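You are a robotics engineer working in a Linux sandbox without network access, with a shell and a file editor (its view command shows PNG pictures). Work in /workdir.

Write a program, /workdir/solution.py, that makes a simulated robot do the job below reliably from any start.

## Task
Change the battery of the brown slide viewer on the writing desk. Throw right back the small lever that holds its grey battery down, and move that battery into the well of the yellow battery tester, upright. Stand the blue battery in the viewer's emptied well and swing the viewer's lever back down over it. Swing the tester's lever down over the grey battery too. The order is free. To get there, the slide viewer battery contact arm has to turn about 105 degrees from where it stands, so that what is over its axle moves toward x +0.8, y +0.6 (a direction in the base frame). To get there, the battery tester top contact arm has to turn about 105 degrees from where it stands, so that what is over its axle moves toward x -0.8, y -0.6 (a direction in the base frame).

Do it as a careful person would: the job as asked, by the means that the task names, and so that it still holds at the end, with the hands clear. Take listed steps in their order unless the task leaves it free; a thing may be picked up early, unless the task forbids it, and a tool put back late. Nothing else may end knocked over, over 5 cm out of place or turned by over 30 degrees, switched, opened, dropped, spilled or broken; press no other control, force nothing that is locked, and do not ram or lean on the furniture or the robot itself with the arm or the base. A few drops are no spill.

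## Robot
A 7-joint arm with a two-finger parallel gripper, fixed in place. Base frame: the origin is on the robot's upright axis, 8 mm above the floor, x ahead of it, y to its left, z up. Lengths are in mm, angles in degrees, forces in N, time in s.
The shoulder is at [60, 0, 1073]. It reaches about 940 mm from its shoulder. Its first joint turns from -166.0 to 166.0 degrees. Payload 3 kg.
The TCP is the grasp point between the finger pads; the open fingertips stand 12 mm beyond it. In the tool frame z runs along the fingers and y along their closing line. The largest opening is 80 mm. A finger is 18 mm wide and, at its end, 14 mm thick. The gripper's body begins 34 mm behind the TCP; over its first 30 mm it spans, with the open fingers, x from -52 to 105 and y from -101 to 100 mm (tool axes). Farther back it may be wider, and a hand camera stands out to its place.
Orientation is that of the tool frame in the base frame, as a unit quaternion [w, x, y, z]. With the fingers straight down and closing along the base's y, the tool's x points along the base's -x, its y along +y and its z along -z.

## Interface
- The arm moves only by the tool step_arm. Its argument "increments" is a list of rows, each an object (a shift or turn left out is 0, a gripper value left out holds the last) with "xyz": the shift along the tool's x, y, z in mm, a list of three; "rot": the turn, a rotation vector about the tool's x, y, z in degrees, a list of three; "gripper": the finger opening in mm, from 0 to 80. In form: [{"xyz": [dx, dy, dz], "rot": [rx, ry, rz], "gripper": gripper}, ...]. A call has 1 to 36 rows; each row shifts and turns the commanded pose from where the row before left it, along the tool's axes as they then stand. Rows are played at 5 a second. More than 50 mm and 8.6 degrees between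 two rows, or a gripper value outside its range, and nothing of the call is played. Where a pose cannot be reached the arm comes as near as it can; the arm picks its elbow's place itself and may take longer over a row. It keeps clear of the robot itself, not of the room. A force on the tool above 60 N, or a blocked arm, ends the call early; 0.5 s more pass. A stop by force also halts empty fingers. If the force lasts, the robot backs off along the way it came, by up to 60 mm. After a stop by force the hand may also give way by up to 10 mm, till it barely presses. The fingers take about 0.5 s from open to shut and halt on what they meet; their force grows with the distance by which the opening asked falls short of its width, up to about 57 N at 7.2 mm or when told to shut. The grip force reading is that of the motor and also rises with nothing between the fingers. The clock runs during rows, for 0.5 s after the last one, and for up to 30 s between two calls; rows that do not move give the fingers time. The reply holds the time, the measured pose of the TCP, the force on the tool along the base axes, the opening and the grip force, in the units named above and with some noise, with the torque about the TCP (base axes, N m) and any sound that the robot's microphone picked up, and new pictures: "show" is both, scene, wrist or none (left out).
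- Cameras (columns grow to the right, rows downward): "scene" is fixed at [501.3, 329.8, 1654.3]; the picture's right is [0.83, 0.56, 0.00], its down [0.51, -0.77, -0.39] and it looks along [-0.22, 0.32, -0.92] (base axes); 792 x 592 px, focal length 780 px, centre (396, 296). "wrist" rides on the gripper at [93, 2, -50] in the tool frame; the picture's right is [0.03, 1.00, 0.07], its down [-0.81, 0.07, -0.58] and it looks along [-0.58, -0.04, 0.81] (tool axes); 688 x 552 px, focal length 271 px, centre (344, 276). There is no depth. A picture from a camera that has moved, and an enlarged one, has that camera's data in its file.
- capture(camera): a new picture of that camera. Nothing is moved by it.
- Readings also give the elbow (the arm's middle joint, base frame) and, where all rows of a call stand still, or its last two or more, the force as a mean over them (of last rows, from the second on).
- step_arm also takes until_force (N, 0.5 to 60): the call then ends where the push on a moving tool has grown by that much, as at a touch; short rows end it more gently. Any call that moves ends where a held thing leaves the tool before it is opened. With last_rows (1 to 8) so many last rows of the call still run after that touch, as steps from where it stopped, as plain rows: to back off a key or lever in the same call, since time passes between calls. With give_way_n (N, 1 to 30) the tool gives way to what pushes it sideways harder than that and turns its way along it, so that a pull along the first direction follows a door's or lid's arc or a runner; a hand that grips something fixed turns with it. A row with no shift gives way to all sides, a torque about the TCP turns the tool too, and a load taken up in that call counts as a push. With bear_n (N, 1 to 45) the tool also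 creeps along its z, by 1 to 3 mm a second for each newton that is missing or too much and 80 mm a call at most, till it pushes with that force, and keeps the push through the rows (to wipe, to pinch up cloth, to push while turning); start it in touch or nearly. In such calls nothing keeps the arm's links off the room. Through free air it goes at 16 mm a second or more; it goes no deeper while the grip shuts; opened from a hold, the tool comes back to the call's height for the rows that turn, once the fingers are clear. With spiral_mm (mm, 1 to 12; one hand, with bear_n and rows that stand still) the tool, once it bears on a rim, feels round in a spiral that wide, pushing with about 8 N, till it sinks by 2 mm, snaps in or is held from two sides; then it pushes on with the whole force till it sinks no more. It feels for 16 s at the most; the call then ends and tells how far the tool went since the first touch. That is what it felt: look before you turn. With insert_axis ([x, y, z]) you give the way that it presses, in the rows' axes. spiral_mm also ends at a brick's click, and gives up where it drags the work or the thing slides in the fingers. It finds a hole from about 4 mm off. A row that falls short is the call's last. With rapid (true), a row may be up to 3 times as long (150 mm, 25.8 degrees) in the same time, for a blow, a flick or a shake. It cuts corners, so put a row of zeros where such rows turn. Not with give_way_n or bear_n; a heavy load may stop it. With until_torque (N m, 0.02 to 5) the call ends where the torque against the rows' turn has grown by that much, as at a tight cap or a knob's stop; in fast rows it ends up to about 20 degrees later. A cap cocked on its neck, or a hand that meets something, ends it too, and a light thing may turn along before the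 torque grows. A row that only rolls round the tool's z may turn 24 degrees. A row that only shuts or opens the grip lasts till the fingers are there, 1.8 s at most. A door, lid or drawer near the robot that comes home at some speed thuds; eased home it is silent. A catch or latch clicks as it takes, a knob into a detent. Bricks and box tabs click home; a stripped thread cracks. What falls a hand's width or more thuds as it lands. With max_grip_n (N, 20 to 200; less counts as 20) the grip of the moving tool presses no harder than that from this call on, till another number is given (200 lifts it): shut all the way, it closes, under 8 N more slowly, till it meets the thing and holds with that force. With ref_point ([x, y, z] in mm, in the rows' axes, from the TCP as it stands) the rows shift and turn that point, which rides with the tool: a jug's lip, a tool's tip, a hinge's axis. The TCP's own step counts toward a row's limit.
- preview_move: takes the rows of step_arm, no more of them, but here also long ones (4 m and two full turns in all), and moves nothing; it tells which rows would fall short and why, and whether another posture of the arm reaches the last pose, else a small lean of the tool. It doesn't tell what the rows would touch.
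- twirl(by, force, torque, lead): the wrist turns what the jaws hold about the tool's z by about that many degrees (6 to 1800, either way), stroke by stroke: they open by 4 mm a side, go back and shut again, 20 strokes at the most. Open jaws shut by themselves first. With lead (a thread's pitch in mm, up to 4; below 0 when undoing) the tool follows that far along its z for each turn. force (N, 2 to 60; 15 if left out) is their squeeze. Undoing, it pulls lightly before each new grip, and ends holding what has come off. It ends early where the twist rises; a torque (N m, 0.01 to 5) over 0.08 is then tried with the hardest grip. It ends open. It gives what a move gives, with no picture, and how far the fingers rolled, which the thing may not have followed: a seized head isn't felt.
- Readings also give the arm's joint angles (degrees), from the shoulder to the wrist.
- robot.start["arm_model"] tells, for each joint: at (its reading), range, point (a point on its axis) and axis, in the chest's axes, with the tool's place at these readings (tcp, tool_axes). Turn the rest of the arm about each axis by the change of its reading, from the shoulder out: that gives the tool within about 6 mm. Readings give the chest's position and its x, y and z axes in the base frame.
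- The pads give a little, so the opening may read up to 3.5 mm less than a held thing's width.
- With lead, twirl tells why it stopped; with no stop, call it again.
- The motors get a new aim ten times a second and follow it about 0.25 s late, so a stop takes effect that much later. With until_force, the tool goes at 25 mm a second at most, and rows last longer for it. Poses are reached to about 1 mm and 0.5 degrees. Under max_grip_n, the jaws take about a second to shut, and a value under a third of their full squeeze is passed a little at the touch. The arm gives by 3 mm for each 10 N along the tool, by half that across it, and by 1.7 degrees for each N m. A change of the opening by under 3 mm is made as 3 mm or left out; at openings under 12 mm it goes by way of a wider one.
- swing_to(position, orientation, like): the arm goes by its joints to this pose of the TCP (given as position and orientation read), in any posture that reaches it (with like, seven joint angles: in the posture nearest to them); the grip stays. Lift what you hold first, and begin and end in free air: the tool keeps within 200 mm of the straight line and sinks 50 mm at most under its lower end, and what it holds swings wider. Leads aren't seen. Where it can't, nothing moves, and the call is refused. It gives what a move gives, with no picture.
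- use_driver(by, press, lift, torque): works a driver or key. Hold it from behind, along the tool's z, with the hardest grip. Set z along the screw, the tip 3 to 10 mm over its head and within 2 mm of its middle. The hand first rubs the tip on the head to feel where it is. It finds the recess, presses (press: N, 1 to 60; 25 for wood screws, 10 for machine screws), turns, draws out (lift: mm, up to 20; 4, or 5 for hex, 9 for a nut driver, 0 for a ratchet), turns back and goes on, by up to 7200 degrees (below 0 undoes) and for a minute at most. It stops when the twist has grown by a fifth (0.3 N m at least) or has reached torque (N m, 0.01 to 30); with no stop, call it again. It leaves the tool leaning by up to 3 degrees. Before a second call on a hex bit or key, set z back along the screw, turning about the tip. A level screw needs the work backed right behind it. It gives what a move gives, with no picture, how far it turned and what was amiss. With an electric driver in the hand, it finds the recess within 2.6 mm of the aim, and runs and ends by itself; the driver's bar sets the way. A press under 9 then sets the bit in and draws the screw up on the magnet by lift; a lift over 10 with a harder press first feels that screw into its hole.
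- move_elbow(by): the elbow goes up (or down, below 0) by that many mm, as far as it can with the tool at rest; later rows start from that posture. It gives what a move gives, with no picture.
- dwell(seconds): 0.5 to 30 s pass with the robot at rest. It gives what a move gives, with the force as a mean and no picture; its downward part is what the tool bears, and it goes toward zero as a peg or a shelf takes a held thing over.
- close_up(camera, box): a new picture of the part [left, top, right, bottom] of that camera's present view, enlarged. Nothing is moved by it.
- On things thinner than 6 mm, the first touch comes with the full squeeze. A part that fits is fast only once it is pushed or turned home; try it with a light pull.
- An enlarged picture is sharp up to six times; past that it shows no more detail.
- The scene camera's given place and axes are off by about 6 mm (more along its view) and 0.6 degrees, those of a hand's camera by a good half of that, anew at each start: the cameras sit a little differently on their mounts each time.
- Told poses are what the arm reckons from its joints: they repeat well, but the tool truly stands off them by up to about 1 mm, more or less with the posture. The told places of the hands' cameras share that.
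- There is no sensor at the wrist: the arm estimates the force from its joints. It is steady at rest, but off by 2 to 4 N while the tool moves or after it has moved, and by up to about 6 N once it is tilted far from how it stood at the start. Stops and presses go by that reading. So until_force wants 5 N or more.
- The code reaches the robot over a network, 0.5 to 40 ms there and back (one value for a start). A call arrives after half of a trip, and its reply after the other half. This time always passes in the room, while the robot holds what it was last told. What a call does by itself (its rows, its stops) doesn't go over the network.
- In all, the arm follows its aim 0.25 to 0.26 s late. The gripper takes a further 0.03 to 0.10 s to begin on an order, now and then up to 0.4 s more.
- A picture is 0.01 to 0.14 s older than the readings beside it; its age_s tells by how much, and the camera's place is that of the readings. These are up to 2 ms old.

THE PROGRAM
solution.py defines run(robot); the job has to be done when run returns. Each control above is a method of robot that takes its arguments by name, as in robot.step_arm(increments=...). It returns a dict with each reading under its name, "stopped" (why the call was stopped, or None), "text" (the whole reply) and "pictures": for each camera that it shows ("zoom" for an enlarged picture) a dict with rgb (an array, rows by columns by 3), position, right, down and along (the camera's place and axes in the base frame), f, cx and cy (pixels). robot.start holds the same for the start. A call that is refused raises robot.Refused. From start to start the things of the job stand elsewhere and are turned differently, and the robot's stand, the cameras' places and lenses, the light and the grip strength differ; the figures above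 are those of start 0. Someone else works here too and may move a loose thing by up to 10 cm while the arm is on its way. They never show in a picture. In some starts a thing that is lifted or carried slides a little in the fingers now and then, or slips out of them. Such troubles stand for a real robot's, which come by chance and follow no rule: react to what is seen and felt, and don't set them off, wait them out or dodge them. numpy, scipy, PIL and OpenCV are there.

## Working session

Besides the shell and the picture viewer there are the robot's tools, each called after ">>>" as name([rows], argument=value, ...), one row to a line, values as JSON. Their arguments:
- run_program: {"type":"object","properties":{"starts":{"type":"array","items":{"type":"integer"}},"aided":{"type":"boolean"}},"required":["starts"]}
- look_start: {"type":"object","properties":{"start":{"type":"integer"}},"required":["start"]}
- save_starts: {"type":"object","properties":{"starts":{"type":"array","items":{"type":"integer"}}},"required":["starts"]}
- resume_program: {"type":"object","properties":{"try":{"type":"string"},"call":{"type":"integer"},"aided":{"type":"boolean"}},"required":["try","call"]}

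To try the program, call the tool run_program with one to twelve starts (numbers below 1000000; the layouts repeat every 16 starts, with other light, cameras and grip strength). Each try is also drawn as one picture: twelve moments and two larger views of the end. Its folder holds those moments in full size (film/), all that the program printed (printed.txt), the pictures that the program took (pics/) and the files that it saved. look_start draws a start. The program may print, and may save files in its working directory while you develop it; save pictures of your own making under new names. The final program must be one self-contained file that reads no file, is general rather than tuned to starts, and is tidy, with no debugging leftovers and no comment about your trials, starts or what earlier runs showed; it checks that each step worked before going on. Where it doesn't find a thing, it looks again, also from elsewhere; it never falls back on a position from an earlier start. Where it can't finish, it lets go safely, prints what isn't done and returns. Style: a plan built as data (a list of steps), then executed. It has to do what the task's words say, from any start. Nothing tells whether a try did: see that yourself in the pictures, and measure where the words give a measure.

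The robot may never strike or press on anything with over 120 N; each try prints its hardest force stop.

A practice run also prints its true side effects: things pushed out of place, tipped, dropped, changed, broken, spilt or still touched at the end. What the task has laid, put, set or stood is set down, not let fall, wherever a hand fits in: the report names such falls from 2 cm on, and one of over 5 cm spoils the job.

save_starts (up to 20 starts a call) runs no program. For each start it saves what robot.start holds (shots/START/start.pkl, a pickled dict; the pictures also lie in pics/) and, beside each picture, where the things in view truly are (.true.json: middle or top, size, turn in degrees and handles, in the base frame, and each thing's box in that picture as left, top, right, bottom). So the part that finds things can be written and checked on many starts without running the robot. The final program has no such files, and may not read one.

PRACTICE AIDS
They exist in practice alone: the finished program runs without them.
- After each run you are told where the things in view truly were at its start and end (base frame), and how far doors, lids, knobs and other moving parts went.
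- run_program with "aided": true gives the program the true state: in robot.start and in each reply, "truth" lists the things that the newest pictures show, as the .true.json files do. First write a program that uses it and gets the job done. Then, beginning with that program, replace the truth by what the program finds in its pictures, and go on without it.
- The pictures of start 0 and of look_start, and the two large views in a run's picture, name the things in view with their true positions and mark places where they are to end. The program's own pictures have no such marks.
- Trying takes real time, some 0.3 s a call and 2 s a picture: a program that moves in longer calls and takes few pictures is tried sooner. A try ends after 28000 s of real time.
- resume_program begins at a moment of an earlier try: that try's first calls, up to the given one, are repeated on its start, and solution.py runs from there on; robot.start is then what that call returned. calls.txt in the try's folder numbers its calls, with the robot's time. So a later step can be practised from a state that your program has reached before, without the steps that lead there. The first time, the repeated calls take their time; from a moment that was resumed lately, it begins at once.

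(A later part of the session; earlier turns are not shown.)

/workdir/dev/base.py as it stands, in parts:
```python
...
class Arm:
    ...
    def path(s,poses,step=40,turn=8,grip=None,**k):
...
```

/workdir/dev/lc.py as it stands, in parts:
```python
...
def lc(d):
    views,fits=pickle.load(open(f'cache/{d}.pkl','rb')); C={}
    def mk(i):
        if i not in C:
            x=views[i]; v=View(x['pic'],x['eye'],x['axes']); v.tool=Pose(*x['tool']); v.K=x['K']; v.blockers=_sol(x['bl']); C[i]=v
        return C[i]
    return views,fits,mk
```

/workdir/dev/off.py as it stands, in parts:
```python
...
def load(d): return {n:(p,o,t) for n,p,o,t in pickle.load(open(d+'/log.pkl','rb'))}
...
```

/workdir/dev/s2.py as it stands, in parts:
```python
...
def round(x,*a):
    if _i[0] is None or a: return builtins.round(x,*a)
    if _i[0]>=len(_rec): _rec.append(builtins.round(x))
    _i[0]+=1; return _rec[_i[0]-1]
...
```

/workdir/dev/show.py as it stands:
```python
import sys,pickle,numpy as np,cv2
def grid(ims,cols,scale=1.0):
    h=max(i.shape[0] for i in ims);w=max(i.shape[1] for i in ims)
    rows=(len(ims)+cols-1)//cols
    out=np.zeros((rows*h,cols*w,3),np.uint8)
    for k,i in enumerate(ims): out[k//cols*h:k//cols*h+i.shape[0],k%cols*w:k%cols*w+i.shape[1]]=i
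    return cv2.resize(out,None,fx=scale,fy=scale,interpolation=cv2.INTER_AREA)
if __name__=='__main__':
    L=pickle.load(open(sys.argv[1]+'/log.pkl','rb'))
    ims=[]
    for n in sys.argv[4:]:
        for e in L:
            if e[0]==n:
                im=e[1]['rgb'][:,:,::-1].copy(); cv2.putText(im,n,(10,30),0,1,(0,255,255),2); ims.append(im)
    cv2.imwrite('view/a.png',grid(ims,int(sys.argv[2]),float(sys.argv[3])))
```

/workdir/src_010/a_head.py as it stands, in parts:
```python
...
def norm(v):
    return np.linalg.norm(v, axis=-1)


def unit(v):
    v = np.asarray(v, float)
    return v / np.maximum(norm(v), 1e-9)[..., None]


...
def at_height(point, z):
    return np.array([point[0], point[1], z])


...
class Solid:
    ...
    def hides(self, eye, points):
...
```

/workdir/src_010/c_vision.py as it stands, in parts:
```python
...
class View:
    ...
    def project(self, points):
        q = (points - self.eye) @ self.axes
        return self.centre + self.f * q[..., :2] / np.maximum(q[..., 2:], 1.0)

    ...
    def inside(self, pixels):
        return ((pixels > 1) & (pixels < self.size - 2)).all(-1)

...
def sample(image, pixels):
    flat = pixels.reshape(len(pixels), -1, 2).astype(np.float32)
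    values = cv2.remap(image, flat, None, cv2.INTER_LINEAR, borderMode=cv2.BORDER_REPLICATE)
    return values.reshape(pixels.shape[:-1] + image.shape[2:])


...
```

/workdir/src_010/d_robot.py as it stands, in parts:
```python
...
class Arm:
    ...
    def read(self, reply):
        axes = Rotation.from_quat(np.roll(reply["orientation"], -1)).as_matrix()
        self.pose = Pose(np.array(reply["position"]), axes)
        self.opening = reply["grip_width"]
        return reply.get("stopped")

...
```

```bash
cd /workdir && cat dev/base.py dev/lc.py dev/cache.py dev/replay.py; cat > dev/m1.py <<'E'
import pickle,glob,numpy as np,json
np.set_printoptions(precision=0,suppress=True)
for s in range(1,13):
    log=pickle.load(open(f'runs/010_start{s}/rec.pkl','rb'))
    last={}
    out=[]
    for i,(n,k,o) in enumerate(log):
        t=o.get('truth')
        if not t or not o.get('pictures'): continue
        T=t['things'] if isinstance(t,dict) else t
        for x in T:
            if 'centre' not in x: continue
            key=x['name']+str(x.get('colour',''))+str(x.get('id',''))
            if x['name']=='battery':
                c=np.array(x['centre'])
                L=last.setdefault('bs',[])
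                if all(np.linalg.norm(c-l)>8 for l in L) and np.linalg.norm(c-np.array(o.get('position',[0,0,0]) ))>60 and i<150: L.append(c); out.append((i,c))
    print(s,out[:7])
print(T[0])
E
python dev/m1.py
```

```text
import numpy as np, cv2, pickle, time
from scipy.spatial.transform import Rotation as Rot
Z=np.array([0,0,1.])
def unit(v): v=np.asarray(v,float); return v/np.linalg.norm(v)
def qR(q): return Rot.from_quat([q[1],q[2],q[3],q[0]]).as_matrix()
def rot(axis,deg): return Rot.from_rotvec(unit(axis)*np.radians(deg)).as_matrix()
def down(yaw,pitch=0):
    u=np.array([np.cos(np.radians(yaw)),np.sin(np.radians(yaw)),0]); a=np.cross(Z,u)
    return rot(a,-pitch)@np.column_stack([-u,a,-Z])
class Arm:
    def __init__(s,robot):
        s.r=robot; s.take(robot.start); s.log=[]; s.ap,s.aR=s.p,s.R
        w=robot.start['pictures'].get('wrist') or robot.capture(camera='wrist')['pictures']['wrist']
        s.cp=s.R.T@(w['position']-s.p); s.cR=s.R.T@np.column_stack([w['right'],w['down'],w['along']])
    def take(s,o):
        s.o=o; s.p=np.array(o['position']); s.R=qR(o['orientation']); return o
    def rows(s,poses,step=40,turn=8,grip=None):
        rows=[];p,R=s.ap,s.aR
        for q,Q in poses:
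            rv=Rot.from_matrix(R.T@Q).as_rotvec(degrees=True)
            n=int(max(1,np.ceil(np.linalg.norm(q-p)/step),np.ceil(np.linalg.norm(rv)/turn)))
            d=(q-p)/n
            for i in range(n):
                row={'xyz':(R.T@d).tolist(),'rot':(rv/n).tolist()}
                if grip is not None: row['gripper']=float(grip)
                rows.append(row); R=R@Rot.from_rotvec(rv/n,degrees=True).as_matrix()
            p=q
        return rows
    def path(s,poses,step=40,turn=8,grip=None,**k):
        rows=s.rows(poses,step,turn,grip)
        for i in range(0,len(rows),36):
            o=s.take(s.r.step_arm(increments=rows[i:i+36],**k))
            if o['stopped']: print('STOP',o['stopped'][:80]); break
        s.ap,s.aR=poses[-1]
        e=s.p-s.ap; r=Rot.from_matrix(s.R@s.aR.T).as_rotvec()
        if o['stopped'] or np.linalg.norm(e)>2.5 or np.linalg.norm(r)>0.02: s.ap,s.aR=s.p,s.R
        else: s.ap=s.ap+.3*e; s.aR=Rot.from_rotvec(.3*r).as_matrix()@s.aR
        print('  t',o['t'],'err',np.round(s.p-poses[-1][0],1),np.round(Rot.from_matrix(s.R.T@poses[-1][1]).as_rotvec(degrees=True),1),'F',o['contact_force'],'w',o['grip_width'],o['finger_force'],'q4',o['joint angles'][3],[l for l in o['text'].split('\n') if 'sound' in l or 'hear' in l])
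        return o
    def go(s,p,R=None,**k): return s.path([(np.asarray(p,float),s.R if R is None else R)],**k)
    def grip(s,w,**k):
        o=s.take(s.r.step_arm(increments=[{'gripper':float(w)}],**k)); print('  grip',w,o['grip_width'],o['finger_force'],o['contact_force'],o['position']); return o
    def view(s,target,yaw,pitch,dist):
        R=down(yaw,pitch); c=target-R@s.cR[:,2]*dist
        return c-R@s.cp,R
    def snap(s,name,box=None,cam='wrist'):
        o=s.r.capture(camera=cam) if box is None else s.r.close_up(camera=cam,box=[int(b) for b in box])
        pic=list(o['pictures'].values())[0]
        s.log.append((name,pic,{k:v for k,v in s.o.items() if k!='pictures'},{k:v for k,v in o.items() if k!='pictures'})); return pic
    def zoom(s,name,pic,pt,half,cam='wrist'):
        x,y=proj(pic,pt); H,W=pic['rgb'].shape[:2]; hy=half*H/W
        x=np.clip(x,half,W-half);y=np.clip(y,hy,H-hy)
        return s.snap(name,[x-half,y-hy,x+half,y+hy],cam)
    def save(s): pickle.dump(s.log,open('log.pkl','wb'))
def proj(pic,P):
    d=np.asarray(P,float)-pic['position']; z=d@pic['along']
    return np.stack([pic['cx']+pic['f']*(d@pic['right'])/z,pic['cy']+pic['f']*(d@pic['down'])/z],-1)
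def things(o):
    t=o['truth']
    return t['things'] if isinstance(t,dict) else t
exec(open('dev/replay.py').read())
refit=_refit
np.set_printoptions(precision=2)
def _sol(S): return [Solid(Block(lo,hi,r,spacing=1000),o,a,s) for lo,hi,r,o,a,s in S]
def lc(d):
    views,fits=pickle.load(open(f'cache/{d}.pkl','rb')); C={}
    def mk(i):
        if i not in C:
            x=views[i]; v=View(x['pic'],x['eye'],x['axes']); v.tool=Pose(*x['tool']); v.K=x['K']; v.blockers=_sol(x['bl']); C[i]=v
        return C[i]
    return views,fits,mk
exec(open('dev/replay.py').read())
import copy
_look=Workplace.look
def look(s,points=None):
    v=_look(s,points); v.tool=s.arm.pose; v.K=copy.deepcopy(_R[0].K); v.wide=points is None; ALL.append(v); return v
Workplace.look=look
for d in sys.argv[1:]:
    ALL=[]
    with contextlib.redirect_stdout(io.StringIO()): replay('runs/'+d)
    sol=lambda S:[(s.block.lo-s.block.radius,s.block.hi+s.block.radius,s.block.radius,s.origin,s.axes,s.scale) for s in S]
    views=[dict(pic=dict(rgb=v.rgb,f=v.f,cx=v.centre[0]+.5,cy=v.centre[1]+.5),eye=v.eye,axes=v.axes,tool=tuple(v.tool),K=v.K,wide=v.wide,bl=sol(v.blockers)) for v in ALL]
    fits=[('V' if m is VIEWER else 'T' if m is TESTER else 'B' if m.cues[0].any() else 'G',f.state,f.quality,[ALL.index(v) for v in V],sol(bl),g) for m,f,V,bl,g in _FITS]
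    pickle.dump((views,fits),open(f'cache/{d}.pkl','wb')); print(d,len(views),len(fits))
import sys,pickle,glob,io,contextlib; sys.path.insert(0,'dev')
from show import grid
exec(''.join(open(f).read() for f in sorted(glob.glob(__import__('os').environ.get('SRC','src')+'/*.py')))+open('dev/trace.py').read())
class End(BaseException): pass
def dec(o): return dict(o,pictures={c:dict(p,rgb=cv2.imdecode(p['rgb'],1)) for c,p in o['pictures'].items()})
class Fake:
    offline=True
    class Refused(Exception): pass
    def __init__(s,d,upto=10**9): s.L=pickle.load(open(d+'/rec.pkl','rb')); s.i=0; s.start=dec(s.L[0][2]); s.upto=upto
    def __getattr__(s,n):
        def f(**k):
            same=lambda a,b:a==b or {a,b}=={'capture','close_up'}
            if s.i+1>=min(len(s.L),s.upto+1): raise End
            if not same(s.L[s.i+1][0],n): print('diverged at',s.i+1,n,s.L[s.i+1][0]); raise End
            s.i+=1; return dec(s.L[s.i][2])
        return f
def draw(model,state,v,win=.7,blockers=(),txt=''):
    im=v.rgb[:,:,::-1].copy(); l=outline(model,state,v,blockers); m=match(model,state,v,win,blockers)
    for a in v.project(l.points): cv2.circle(im,tuple(np.int32(a*16)),30,(255,255,0),-1,cv2.LINE_AA,4)
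    for a in v.project(v.eye+m.rays*100): cv2.circle(im,tuple(np.int32(a*16)),22,(255,0,255),-1,cv2.LINE_AA,4)
    cv2.putText(im,txt,(10,30),0,.9,(0,255,255),2)
    return im
def replay(d,upto=10**9):
    _FITS.clear()
    try: run(Fake(d,upto))
    except End: pass
1 [(0, array([401., 701., 800.])), (0, array([272., 721., 730.])), (71, array([253., 903., 730.])), (71, array([225., 921., 730.])), (141, array([403., 706., 825.])), (145, array([490., 578., 926.])), (148, array([491., 578., 811.]))]
2 [(0, array([453., 621., 823.])), (0, array([239., 718., 752.])), (92, array([452., 619., 848.])), (96, array([497., 486., 952.])), (99, array([498., 487., 834.])), (105, array([498., 487., 779.])), (123, array([319., 853., 752.]))]
3 [(0, array([355., 623., 794.])), (0, array([200., 697., 724.])), (92, array([355., 623., 818.])), (96, array([422., 517., 920.])), (99, array([421., 517., 805.])), (105, array([422., 519., 750.])), (135, array([208., 843., 724.]))]
4 [(0, array([422., 622., 800.])), (0, array([221., 606., 731.])), (93, array([421., 623., 826.])), (97, array([494., 505., 927.])), (100, array([495., 505., 811.])), (106, array([496., 506., 757.])), (127, array([290., 842., 731.]))]
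5 [(0, array([359., 648., 805.])), (0, array([233., 727., 735.])), (93, array([360., 646., 830.])), (97, array([447., 552., 931.])), (100, array([448., 552., 816.])), (106, array([448., 552., 761.])), (139, array([217., 883., 735.]))]
6 [(0, array([443., 620., 913.])), (0, array([145., 665., 834.])), (93, array([443., 620., 937.])), (97, array([ 511.,  489., 1052.])), (100, array([512., 489., 918.])), (106, array([512., 489., 864.])), (130, array([300., 883., 834.]))]
7 [(0, array([371., 675., 800.])), (0, array([175., 658., 731.])), (92, array([371., 677., 825.])), (96, array([452., 558., 927.])), (99, array([452., 558., 812.])), (107, array([453., 557., 757.])), (128, array([199., 884., 731.]))]
8 [(0, array([485., 631., 799.])), (0, array([356., 699., 729.])), (99, array([487., 634., 824.])), (103, array([557., 500., 925.])), (106, array([558., 501., 811.])), (112, array([557., 500., 756.]))]
9 [(0, array([439., 590., 938.])), (0, array([272., 658., 857.])), (94, array([442., 590., 963.])), (98, array([ 518.,  455., 1079.])), (101, array([518., 455., 943.])), (107, array([519., 456., 888.])), (137, array([269., 841., 857.]))]
10 [(0, array([452., 667., 840.])), (0, array([264., 663., 767.])), (92, array([455., 667., 865.])), (96, array([546., 536., 970.])), (99, array([546., 535., 848.])), (106, array([550., 537., 795.])), (127, array([312., 894., 767.]))]
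11 [(0, array([395., 612., 887.])), (0, array([174., 614., 810.])), (93, array([396., 613., 913.])), (97, array([ 480.,  497., 1024.])), (100, array([480., 497., 895.])), (106, array([482., 497., 839.])), (127, array([219., 841., 810.]))]
12 [(0, array([467., 659., 810.])), (0, array([263., 680., 739.])), (92, array([467., 658., 834.])), (96, array([540., 561., 938.])), (99, array([540., 561., 820.])), (105, array([541., 561., 765.])), (132, array([326., 888., 739.]))]
{'name': 'slide viewer battery contact arm', 'centre': [471.0, 659.0, 838.0], 'handles': [[459.0, 649.0, 838.0]], 'moves': 'turns', 'axis': [-0.65, 0.76, 0.0], 'pivot': [486.0, 672.0, 837.0], 'now': 1.8, 'shut_open': [0.0, 110.0]}
```

```bash
cd /workdir && cat > dev/m2.py <<'E'
import pickle,glob,numpy as np,json
np.set_printoptions(precision=0,suppress=True)
for s in range(16):
    T=[]
    for f in glob.glob(f'shots/{s}/pics/*.true.json'):
        t=json.load(open(f)); T+= t['things'] if isinstance(t,dict) else t
    K={x['name']:x for x in T}
    w=K['slide viewer battery well']; yaw=np.radians(w['yaw']+90); R=np.array([[np.cos(yaw),-np.sin(yaw),0],[np.sin(yaw),np.cos(yaw),0],[0,0,1]])
    B=[x for x in T if x['name']=='battery']; b=min(B,key=lambda b:b['centre'][2]); k=max(b['size'])/50.3
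    t=K['battery tester well']
    c=np.array(b['centre'])
    print(s,'k %.2f'%k,'vyaw',w['yaw']+90,'blue',(c-w['top'])@R/k,'r',round(np.hypot(c[0]-60,c[1])),'bear',round(np.degrees(np.arctan2(c[1],c[0]-60))),'tester',(np.array(t['top'])-w['top'])@R/k,t['yaw']-w['yaw'])
E
python dev/m2.py; grep -v '^ *$' runs/010_start1/printed.txt | head -60 | cut -c1-170
```

```text
0 k 0.95 vyaw 35.0 blue [-159.  226.  -50.] r 757 bear 77 tester [  -3. -144.  -47.] 2.0
1 k 0.93 vyaw 58.0 blue [-55. 128. -50.] r 752 bear 74 tester [ -60. -151.  -47.] -26.0
2 k 0.95 vyaw 48.0 blue [-75. 235. -49.] r 740 bear 76 tester [ -73. -130.  -47.] -22.0
3 k 0.93 vyaw 44.0 blue [-65. 173. -50.] r 711 bear 79 tester [ -26. -131.  -47.] 20.0
4 k 0.93 vyaw 54.0 blue [-140.  164.  -49.] r 627 bear 75 tester [ -55. -137.  -46.] -28.0
5 k 0.93 vyaw 36.0 blue [-60. 148. -49.] r 747 bear 77 tester [  16. -138.  -46.] 3.0
6 k 1.05 vyaw 37.0 blue [-200.  204.  -50.] r 670 bear 83 tester [ -23. -138.  -47.] -7.0
7 k 0.93 vyaw 54.0 blue [-138.  159.  -49.] r 668 bear 80 tester [ -50. -145.  -46.] -23.0
8 k 0.93 vyaw 50.0 blue [-34. 152. -50.] r 759 bear 67 tester [ -58. -151.  -47.] -19.0
9 k 1.07 vyaw 40.0 blue [-78. 149. -50.] r 691 bear 72 tester [ -24. -144.  -48.] 5.0
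10 k 0.97 vyaw 46.0 blue [-137.  136.  -50.] r 694 bear 73 tester [ -30. -164.  -47.] -16.0
11 k 1.03 vyaw 54.0 blue [-125.  175.  -50.] r 624 bear 79 tester [ -42. -131.  -47.] 2.0
12 k 0.95 vyaw 41.0 blue [-147.  157.  -49.] r 710 bear 73 tester [  -8. -128.  -46.] 16.0
13 k 0.93 vyaw 40.0 blue [-155.  162.  -49.] r 618 bear 74 tester [ -24. -149.  -46.] -16.0
14 k 1.05 vyaw 41.0 blue [-55. 215. -48.] r 793 bear 83 tester [ -15. -156.  -47.] 8.0
15 k 1.03 vyaw 33.0 blue [-55. 210. -49.] r 760 bear 68 tester [  -4. -148.  -46.] -5.0
STEP measure where the hand camera sits call 1
    call 2 t 1.2 [374.0, 104.9, 1071.4] F [0.0, 0.0, 0.0] w 33.6 0.0 q4 154.0  []
    call 7 t 4.3 [374.0, 104.9, 1071.4] F [0.0, 0.0, 0.0] w 80.0 0.1 q4 154.0  []
STEP find the tester and the viewer call 11
  0 inspect T q0.71 [489.4 579.4 734.1] yaw 32.8 k 0.935 ang 110.0 moved 3.9 err [-1.1  1.2  1.1  0.8  0. ]
STEP throw the viewer's lever back call 23
  1 inspect V q0.09 [420.6 639.5 799.9] yaw 49.1 k 0.921 ang 1.3 moved 5.3 err [-33.6 -55.1  22.9  -8.9  -0.4]
  2 inspect V q0.73 [399.5 701.4 777.5] yaw 59.0 k 0.940 ang 2.3 moved 0.9 err [-0.5  1.5  0.5  1.   0.6]
  stroke to 30 pitch 28
  3 track V q0.93 [399.5 701.4 777.5] yaw 59.0 k 0.940 ang 1.4 moved 0.1 err [-0.4  1.5  0.5  1.  -0.3]
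  4 track V q0.95 [399.8 701.4 777.5] yaw 59.0 k 0.940 ang 1.6 moved 0.4 err [-0.3  1.2  0.5  1.  -0.1]
  5 track V q0.80 [400.  701.6 777.6] yaw 58.9 k 0.940 ang 1.9 moved 0.3 err [-0.   1.1  0.6  0.9  0.2]
  stroke to 30 pitch 28
    call 88 t 175.2 [391.1, 687.2, 832.7] F [1.5, 0.2, 0.5] w 14.8 26.1 q4 90.0  []
    call 90 t 178.0 [394.6, 692.8, 848.6] F [0.9, -1.0, -1.9] w 31.6 0.0 q4 62.4  []
  6 track V q0.67 [399.9 702.4 777.4] yaw 59.0 k 0.940 ang 26.9 moved 0.8 err [-0.2  1.1  0.4  1.   0.4]
  stroke to 56 pitch 32
    call 95 t 182.3 [392.7, 690.8, 846.7] F [-0.8, -0.6, 0.0] w 14.8 26.1 q4 90.9  []
    call 97 t 185.1 [399.5, 702.3, 859.8] F [-0.5, 0.2, -0.7] w 32.0 0.3 q4 62.2  []
  7 track V q0.80 [400.1 704.1 777.4] yaw 59.2 k 0.940 ang 54.4 moved 1.8 err [-0.4  0.8  0.4  0.2  1.1]
  stroke to 84 pitch 35
    call 102 t 189.6 [398.0, 701.7, 858.9] F [0.5, 0.6, 0.1] w 14.8 25.7 q4 89.1  []
    call 104 t 192.4 [408.3, 716.9, 865.2] F [1.2, 0.4, -1.2] w 32.0 0.0 q4 58.9  []
  8 track V q0.77 [400.4 704.9 777.4] yaw 58.8 k 0.940 ang 83.7 moved 0.9 err [-0.4  0.5  0.4 -0.2  1.9]
  stroke to 113 pitch 41
    call 110 t 197.6 [407.1, 715.5, 864.3] F [1.5, 1.3, -0.5] w 14.8 26.3 q4 85.3  []
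    call 112 t 200.4 [416.5, 732.3, 862.1] F [2.3, 0.6, 0.6] w 32.0 0.1 q4 59.4  []
  9 track V q0.73 [401.8 706.2 777.5] yaw 58.9 k 0.940 ang 109.5 moved 1.9 err [ 0.   0.3  0.5  0.9 -0.5]
STEP move the grey battery into the tester call 115
  10 inspect T q0.68 [489.8 580.  734.1] yaw 32.9 k 0.938 ang 109.5 moved 0.7 err [-0.5  1.5  1.1  0.9 -0.5]
  11 inspect V q0.70 [401.2 706.5 777.9] yaw 58.9 k 0.934 ang 110.0 moved 0.8 err [0.  1.  0.9 0.9 0. ]
  12 find_battery B q0.76 [401.5 706.9 777.6] tilt 0.0 moved 0.6 err [0.5 0.9 0.1 0. ]
  grip yaw 60 pitch 18 hold [13.6  0.  41.8] room 5.0
  13 track B q0.79 [401.8 706.5 777.6] tilt 0.0 moved 0.5 err [0.3 0.4 0.1 0. ]
  14 track B q0.79 [401.9 706.8 777.8] tilt 0.0 moved 0.4 err [0.6 0.5 0.3 0. ]
  15 track B q0.76 [401.7 706.8 778.1] tilt 0.0 moved 0.4 err [0.5 0.7 0.6 0. ]
    call 138 t 223.2 [402.0, 706.2, 822.3] F [1.1, 1.2, 0.4] w 12.4 26.0 q4 77.3  []
  16 track_hold B q0.85 [402.  706.6 802.8] tilt 0.1 moved 0.6 err [-0.   1.2  1.3  0. ]
  17 track T q0.86 [490.  579.4 734.1] yaw 32.8 k 0.938 ang 109.6 moved 0.6 err [-0.6  0.9  1.1  0.8 -0.4]
  18 track T q0.69 [490.  579.5 733.9] yaw 32.9 k 0.938 ang 109.6 moved 0.2 err [-0.6  0.9  0.9  0.9 -0.4]
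  19 track_hold B q0.78 [490.1 579.5 788.8] tilt 0.3 moved 0.2 err [-0.1  1.6  1.3  0. ]
    call 152 t 239.3 [489.6, 578.7, 778.1] F [1.0, -0.6, 0.4] w 12.4 25.7 q4 92.7 stopped in row 10: the force on the tool changed b []
  20 track_hold B q0.87 [489.6 579.2 734.2] tilt 0.4 moved 0.2 err [0.2 1.1 0.7 0. ]
    call 155 t 241.4 [489.7, 578.7, 778.1] F [1.0, -0.5, 0.1] w 28.4 0.0 q4 92.6  []
  21 inspect T q0.70 [489.6 579.9 734.5] yaw 32.8 k 0.934 ang 108.8 moved 0.8 err [-0.7  1.5  1.5  0.8 -1.2]
  22 find_battery B q0.72 [488.9 578.9 734.5] tilt 0.0 moved 1.2 err [-0.6  1.3  1.   0. ]
STEP stand the blue battery in the viewer call 163
  23 inspect V q0.74 [401.2 706.5 777.8] yaw 58.9 k 0.935 ang 109.9 moved 0.1 err [ 0.1  0.9  0.8  0.9 -0.1]
  24 inspect B q0.40 [794.  330.1 706.8] tilt 89.8 moved 12.7 err [ 216.6 -328.8  -50.1    0. ]
  25 inspect B q0.28 [742.5 372.7 709. ] tilt 90.0 moved 7.5 err [ 156.4 -288.3  -48.     0. ]
  26 inspect B q0.72 [270.9 721.1 707.1] tilt 0.0 moved 5.1 err [-0.9  0.6  0.6  0. ]
Trying to stand the blue battery in the viewer: the hand can't get at the blue battery
    call 213 t 312.8 [214.7, 750.3, 900.5] F [1.6, 1.0, -1.3] w 31.6 0.0 q4 65.0  []
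  27 inspect V q0.78 [401.4 706.  777.3] yaw 58.9 k 0.937 ang 110.3 moved 0.8 err [-0.3  0.5  0.3  0.9  0.3]
  28 inspect B q0.76 [271.3 721.1 706.7] tilt 0.0 moved 0.5 err [-0.6  0.4  0.2  0. ]
Trying to stand the blue battery in the viewer: the hand can't get at the blue battery
    call 227 t 328.4 [217.9, 752.4, 900.9] F [-0.6, 0.7, -0.4] w 31.6 0.1 q4 63.6  []
  29 inspect V q0.74 [401.4 705.9 777.2] yaw 59.1 k 0.937 ang 110.0 moved 0.2 err [-0.4  0.5  0.2  1.1 -0. ]
  30 inspect B q0.62 [271.3 721.2 706.4] tilt 0.0 moved 0.3 err [-0.5  0.5 -0.1  0. ]
Trying to stand the blue battery in the viewer: the hand can't get at the blue battery
```

```bash
cd /workdir && cat dev/show.py; cat > dev/cl.py <<'E'
exec(open('dev/lc.py').read())
def relief(views, middle, half=210, cell=1.5, levels=64):
    a,b=views
    u=unit(at_height(b.eye-a.eye,0)); v=np.cross(Z,u)
    U=np.arange(-half-levels*cell,half,cell); V=np.arange(-half,half,cell)
    ground=middle+U[None,:,None]*u+V[:,None,None]*v
    ims=[sample(w.rgb,w.project(ground)) for w in views]
    seen=a.inside(a.project(ground))&b.inside(b.project(ground))
    for w in views:
        for s in w.blockers: seen&=~s.hides(w.eye,ground.reshape(-1,3)).reshape(seen.shape)
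    sg=cv2.StereoSGBM_create(-8,levels,5,P1=400,P2=2400,disp12MaxDiff=1,uniquenessRatio=10,speckleWindowSize=40,speckleRange=2,mode=cv2.STEREO_SGBM_MODE_HH)
    d=sg.compute(*ims)/16*cell
    ok=(d>-8*cell)&(cv2.erode(np.uint8(seen),np.ones((9,9)))>0)
    P=ground+(a.eye-ground)*(d/(d+norm(b.eye-a.eye)))[...,None]
    return ims,P,ok
out=[]
for s in sys.argv[1:]:
    views,fits,mk=lc('010_start'+s)
    W=[i for i,v in enumerate(views) if v['wide']]; print(W)
    B=[f for f in fits if f[0]=='B' and f[2]>.6][0]
    W=[i for i in W if i<B[3][0]][-2:]
    t=_tm.time(); ims,P,ok=relief([mk(i) for i in W],B[1][:3]); print(_tm.time()-t)
    h=P[...,2]-B[1][2]
    im=cv2.applyColorMap(np.uint8(np.clip((h+10)*2,0,255)),cv2.COLORMAP_TURBO)*ok[...,None].astype(np.uint8)
    out.append(np.hstack([ims[0][:,:,::-1],ims[1][:,:,::-1],im]))
cv2.imwrite('view/a.png',cv2.resize(np.vstack(out),None,fx=1.4,fy=1.4))
E
python dev/cl.py 1 2 5 9
```

```text
import sys,pickle,numpy as np,cv2
def grid(ims,cols,scale=1.0):
    h=max(i.shape[0] for i in ims);w=max(i.shape[1] for i in ims)
    rows=(len(ims)+cols-1)//cols
    out=np.zeros((rows*h,cols*w,3),np.uint8)
    for k,i in enumerate(ims): out[k//cols*h:k//cols*h+i.shape[0],k%cols*w:k%cols*w+i.shape[1]]=i
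    return cv2.resize(out,None,fx=scale,fy=scale,interpolation=cv2.INTER_AREA)
if __name__=='__main__':
    L=pickle.load(open(sys.argv[1]+'/log.pkl','rb'))
    ims=[]
    for n in sys.argv[4:]:
        for e in L:
            if e[0]==n:
                im=e[1]['rgb'][:,:,::-1].copy(); cv2.putText(im,n,(10,30),0,1,(0,255,255),2); ims.append(im)
    cv2.imwrite('view/a.png',grid(ims,int(sys.argv[2]),float(sys.argv[3])))
[0, 1, 4, 5, 6, 7, 8, 9, 10, 11, 12, 13, 16, 17, 18, 19, 45, 46, 49, 50, 51, 52, 55, 56]
0.13501691818237305
[0, 1]
0.12904763221740723
[0, 1, 29, 30, 31, 32]
0.12600278854370117
[0, 1, 29, 30, 31, 32]
0.12322998046875
```

View /workdir/view/a.png

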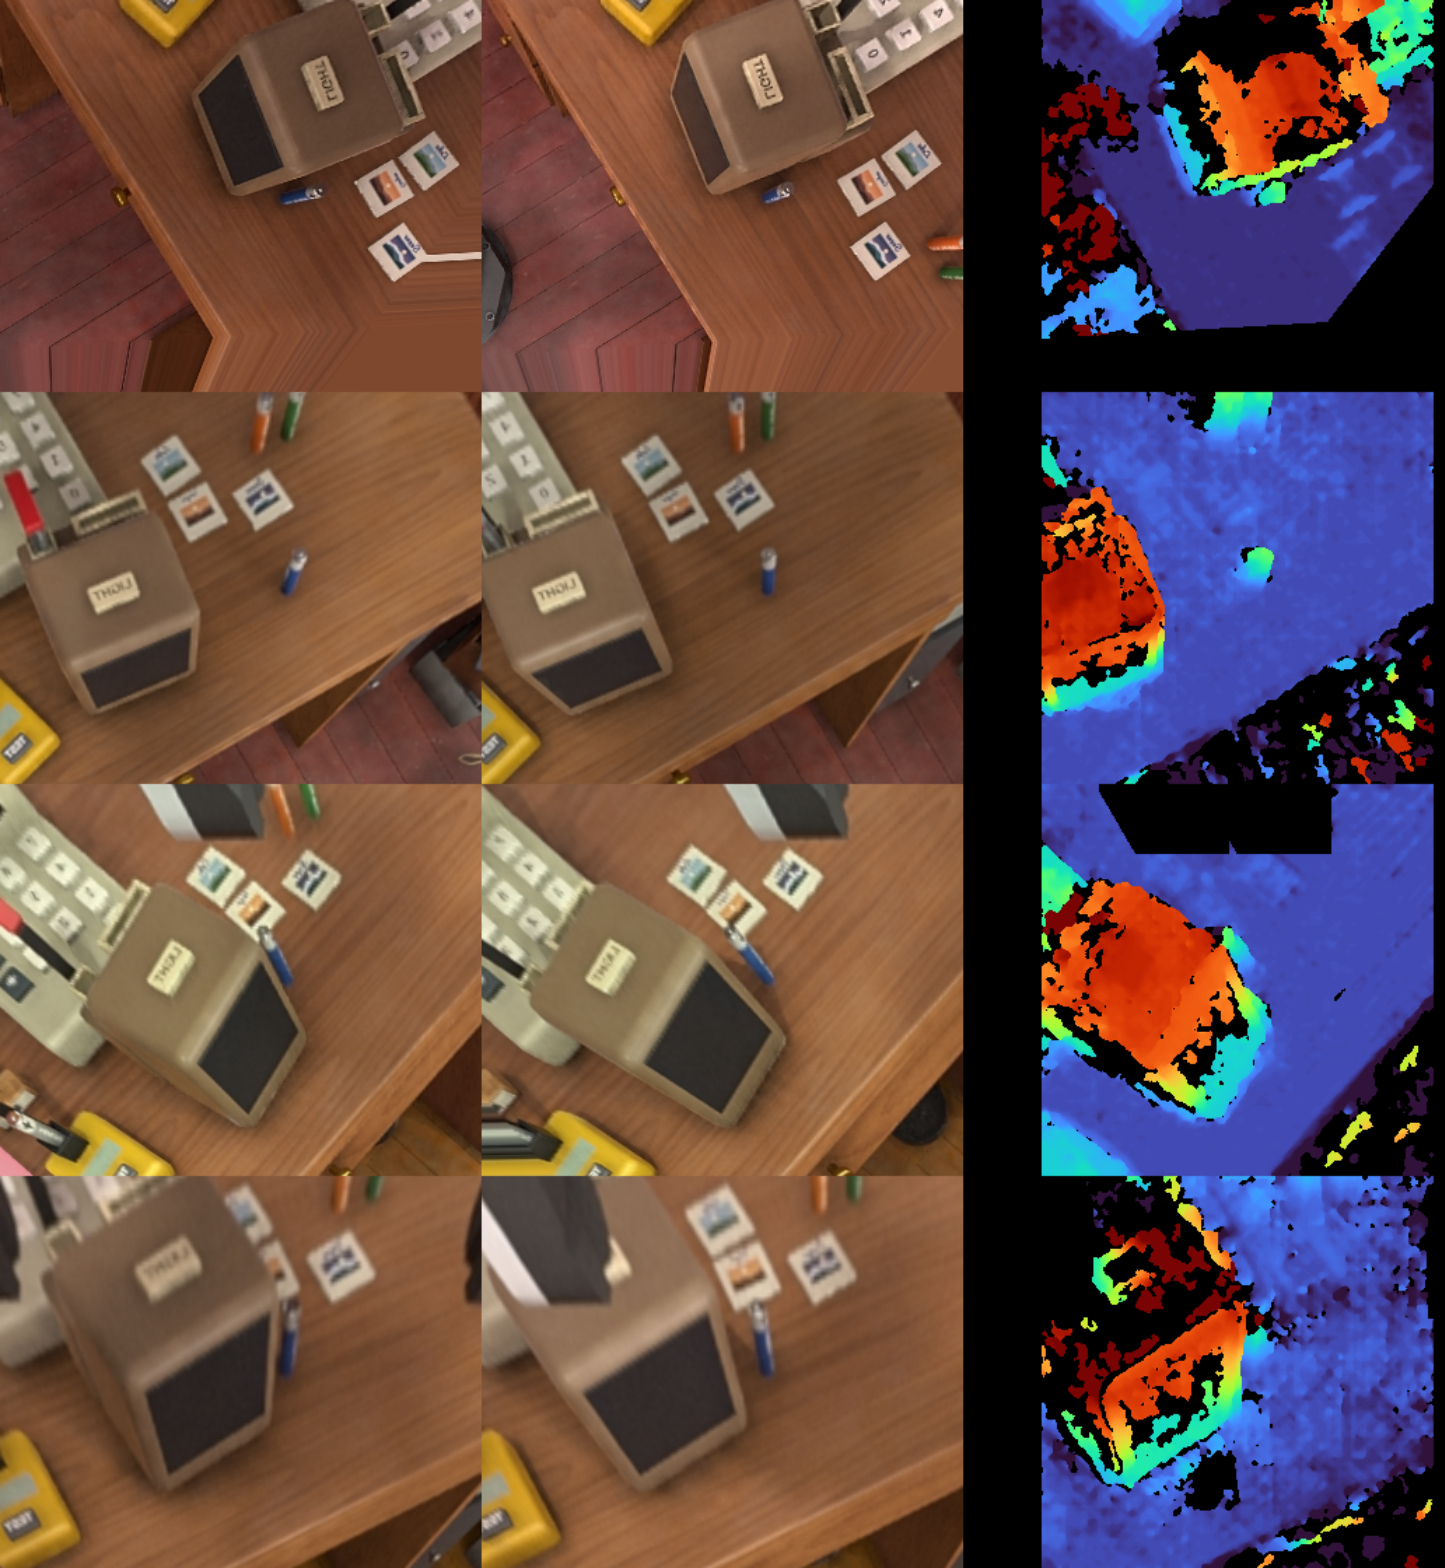

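```bash
cd /workdir && python - <<'E'
import cv2,glob,sys
sys.path.insert(0,'dev')
from show import grid
ims=[cv2.imread(glob.glob(f'shots/{s}/pics/*scene.png')[0]) for s in (1,3,6,8,12,14)]
cv2.imwrite('view/a.png',grid(ims,3,.65))
E
ls runs/011_start13 runs/011_start13/film
```

```text
runs/011_start13:
calls.txt
film
film.png
pics
printed.txt
solution.py

runs/011_start13/film:
00_0s.png
01_17s.png
02_34s.png
03_56s.png
04_74s.png
05_92s.png
06_110s.png
07_131s.png
08_155s.png
09_193s.png
10_227s.png
11_257s.png
```

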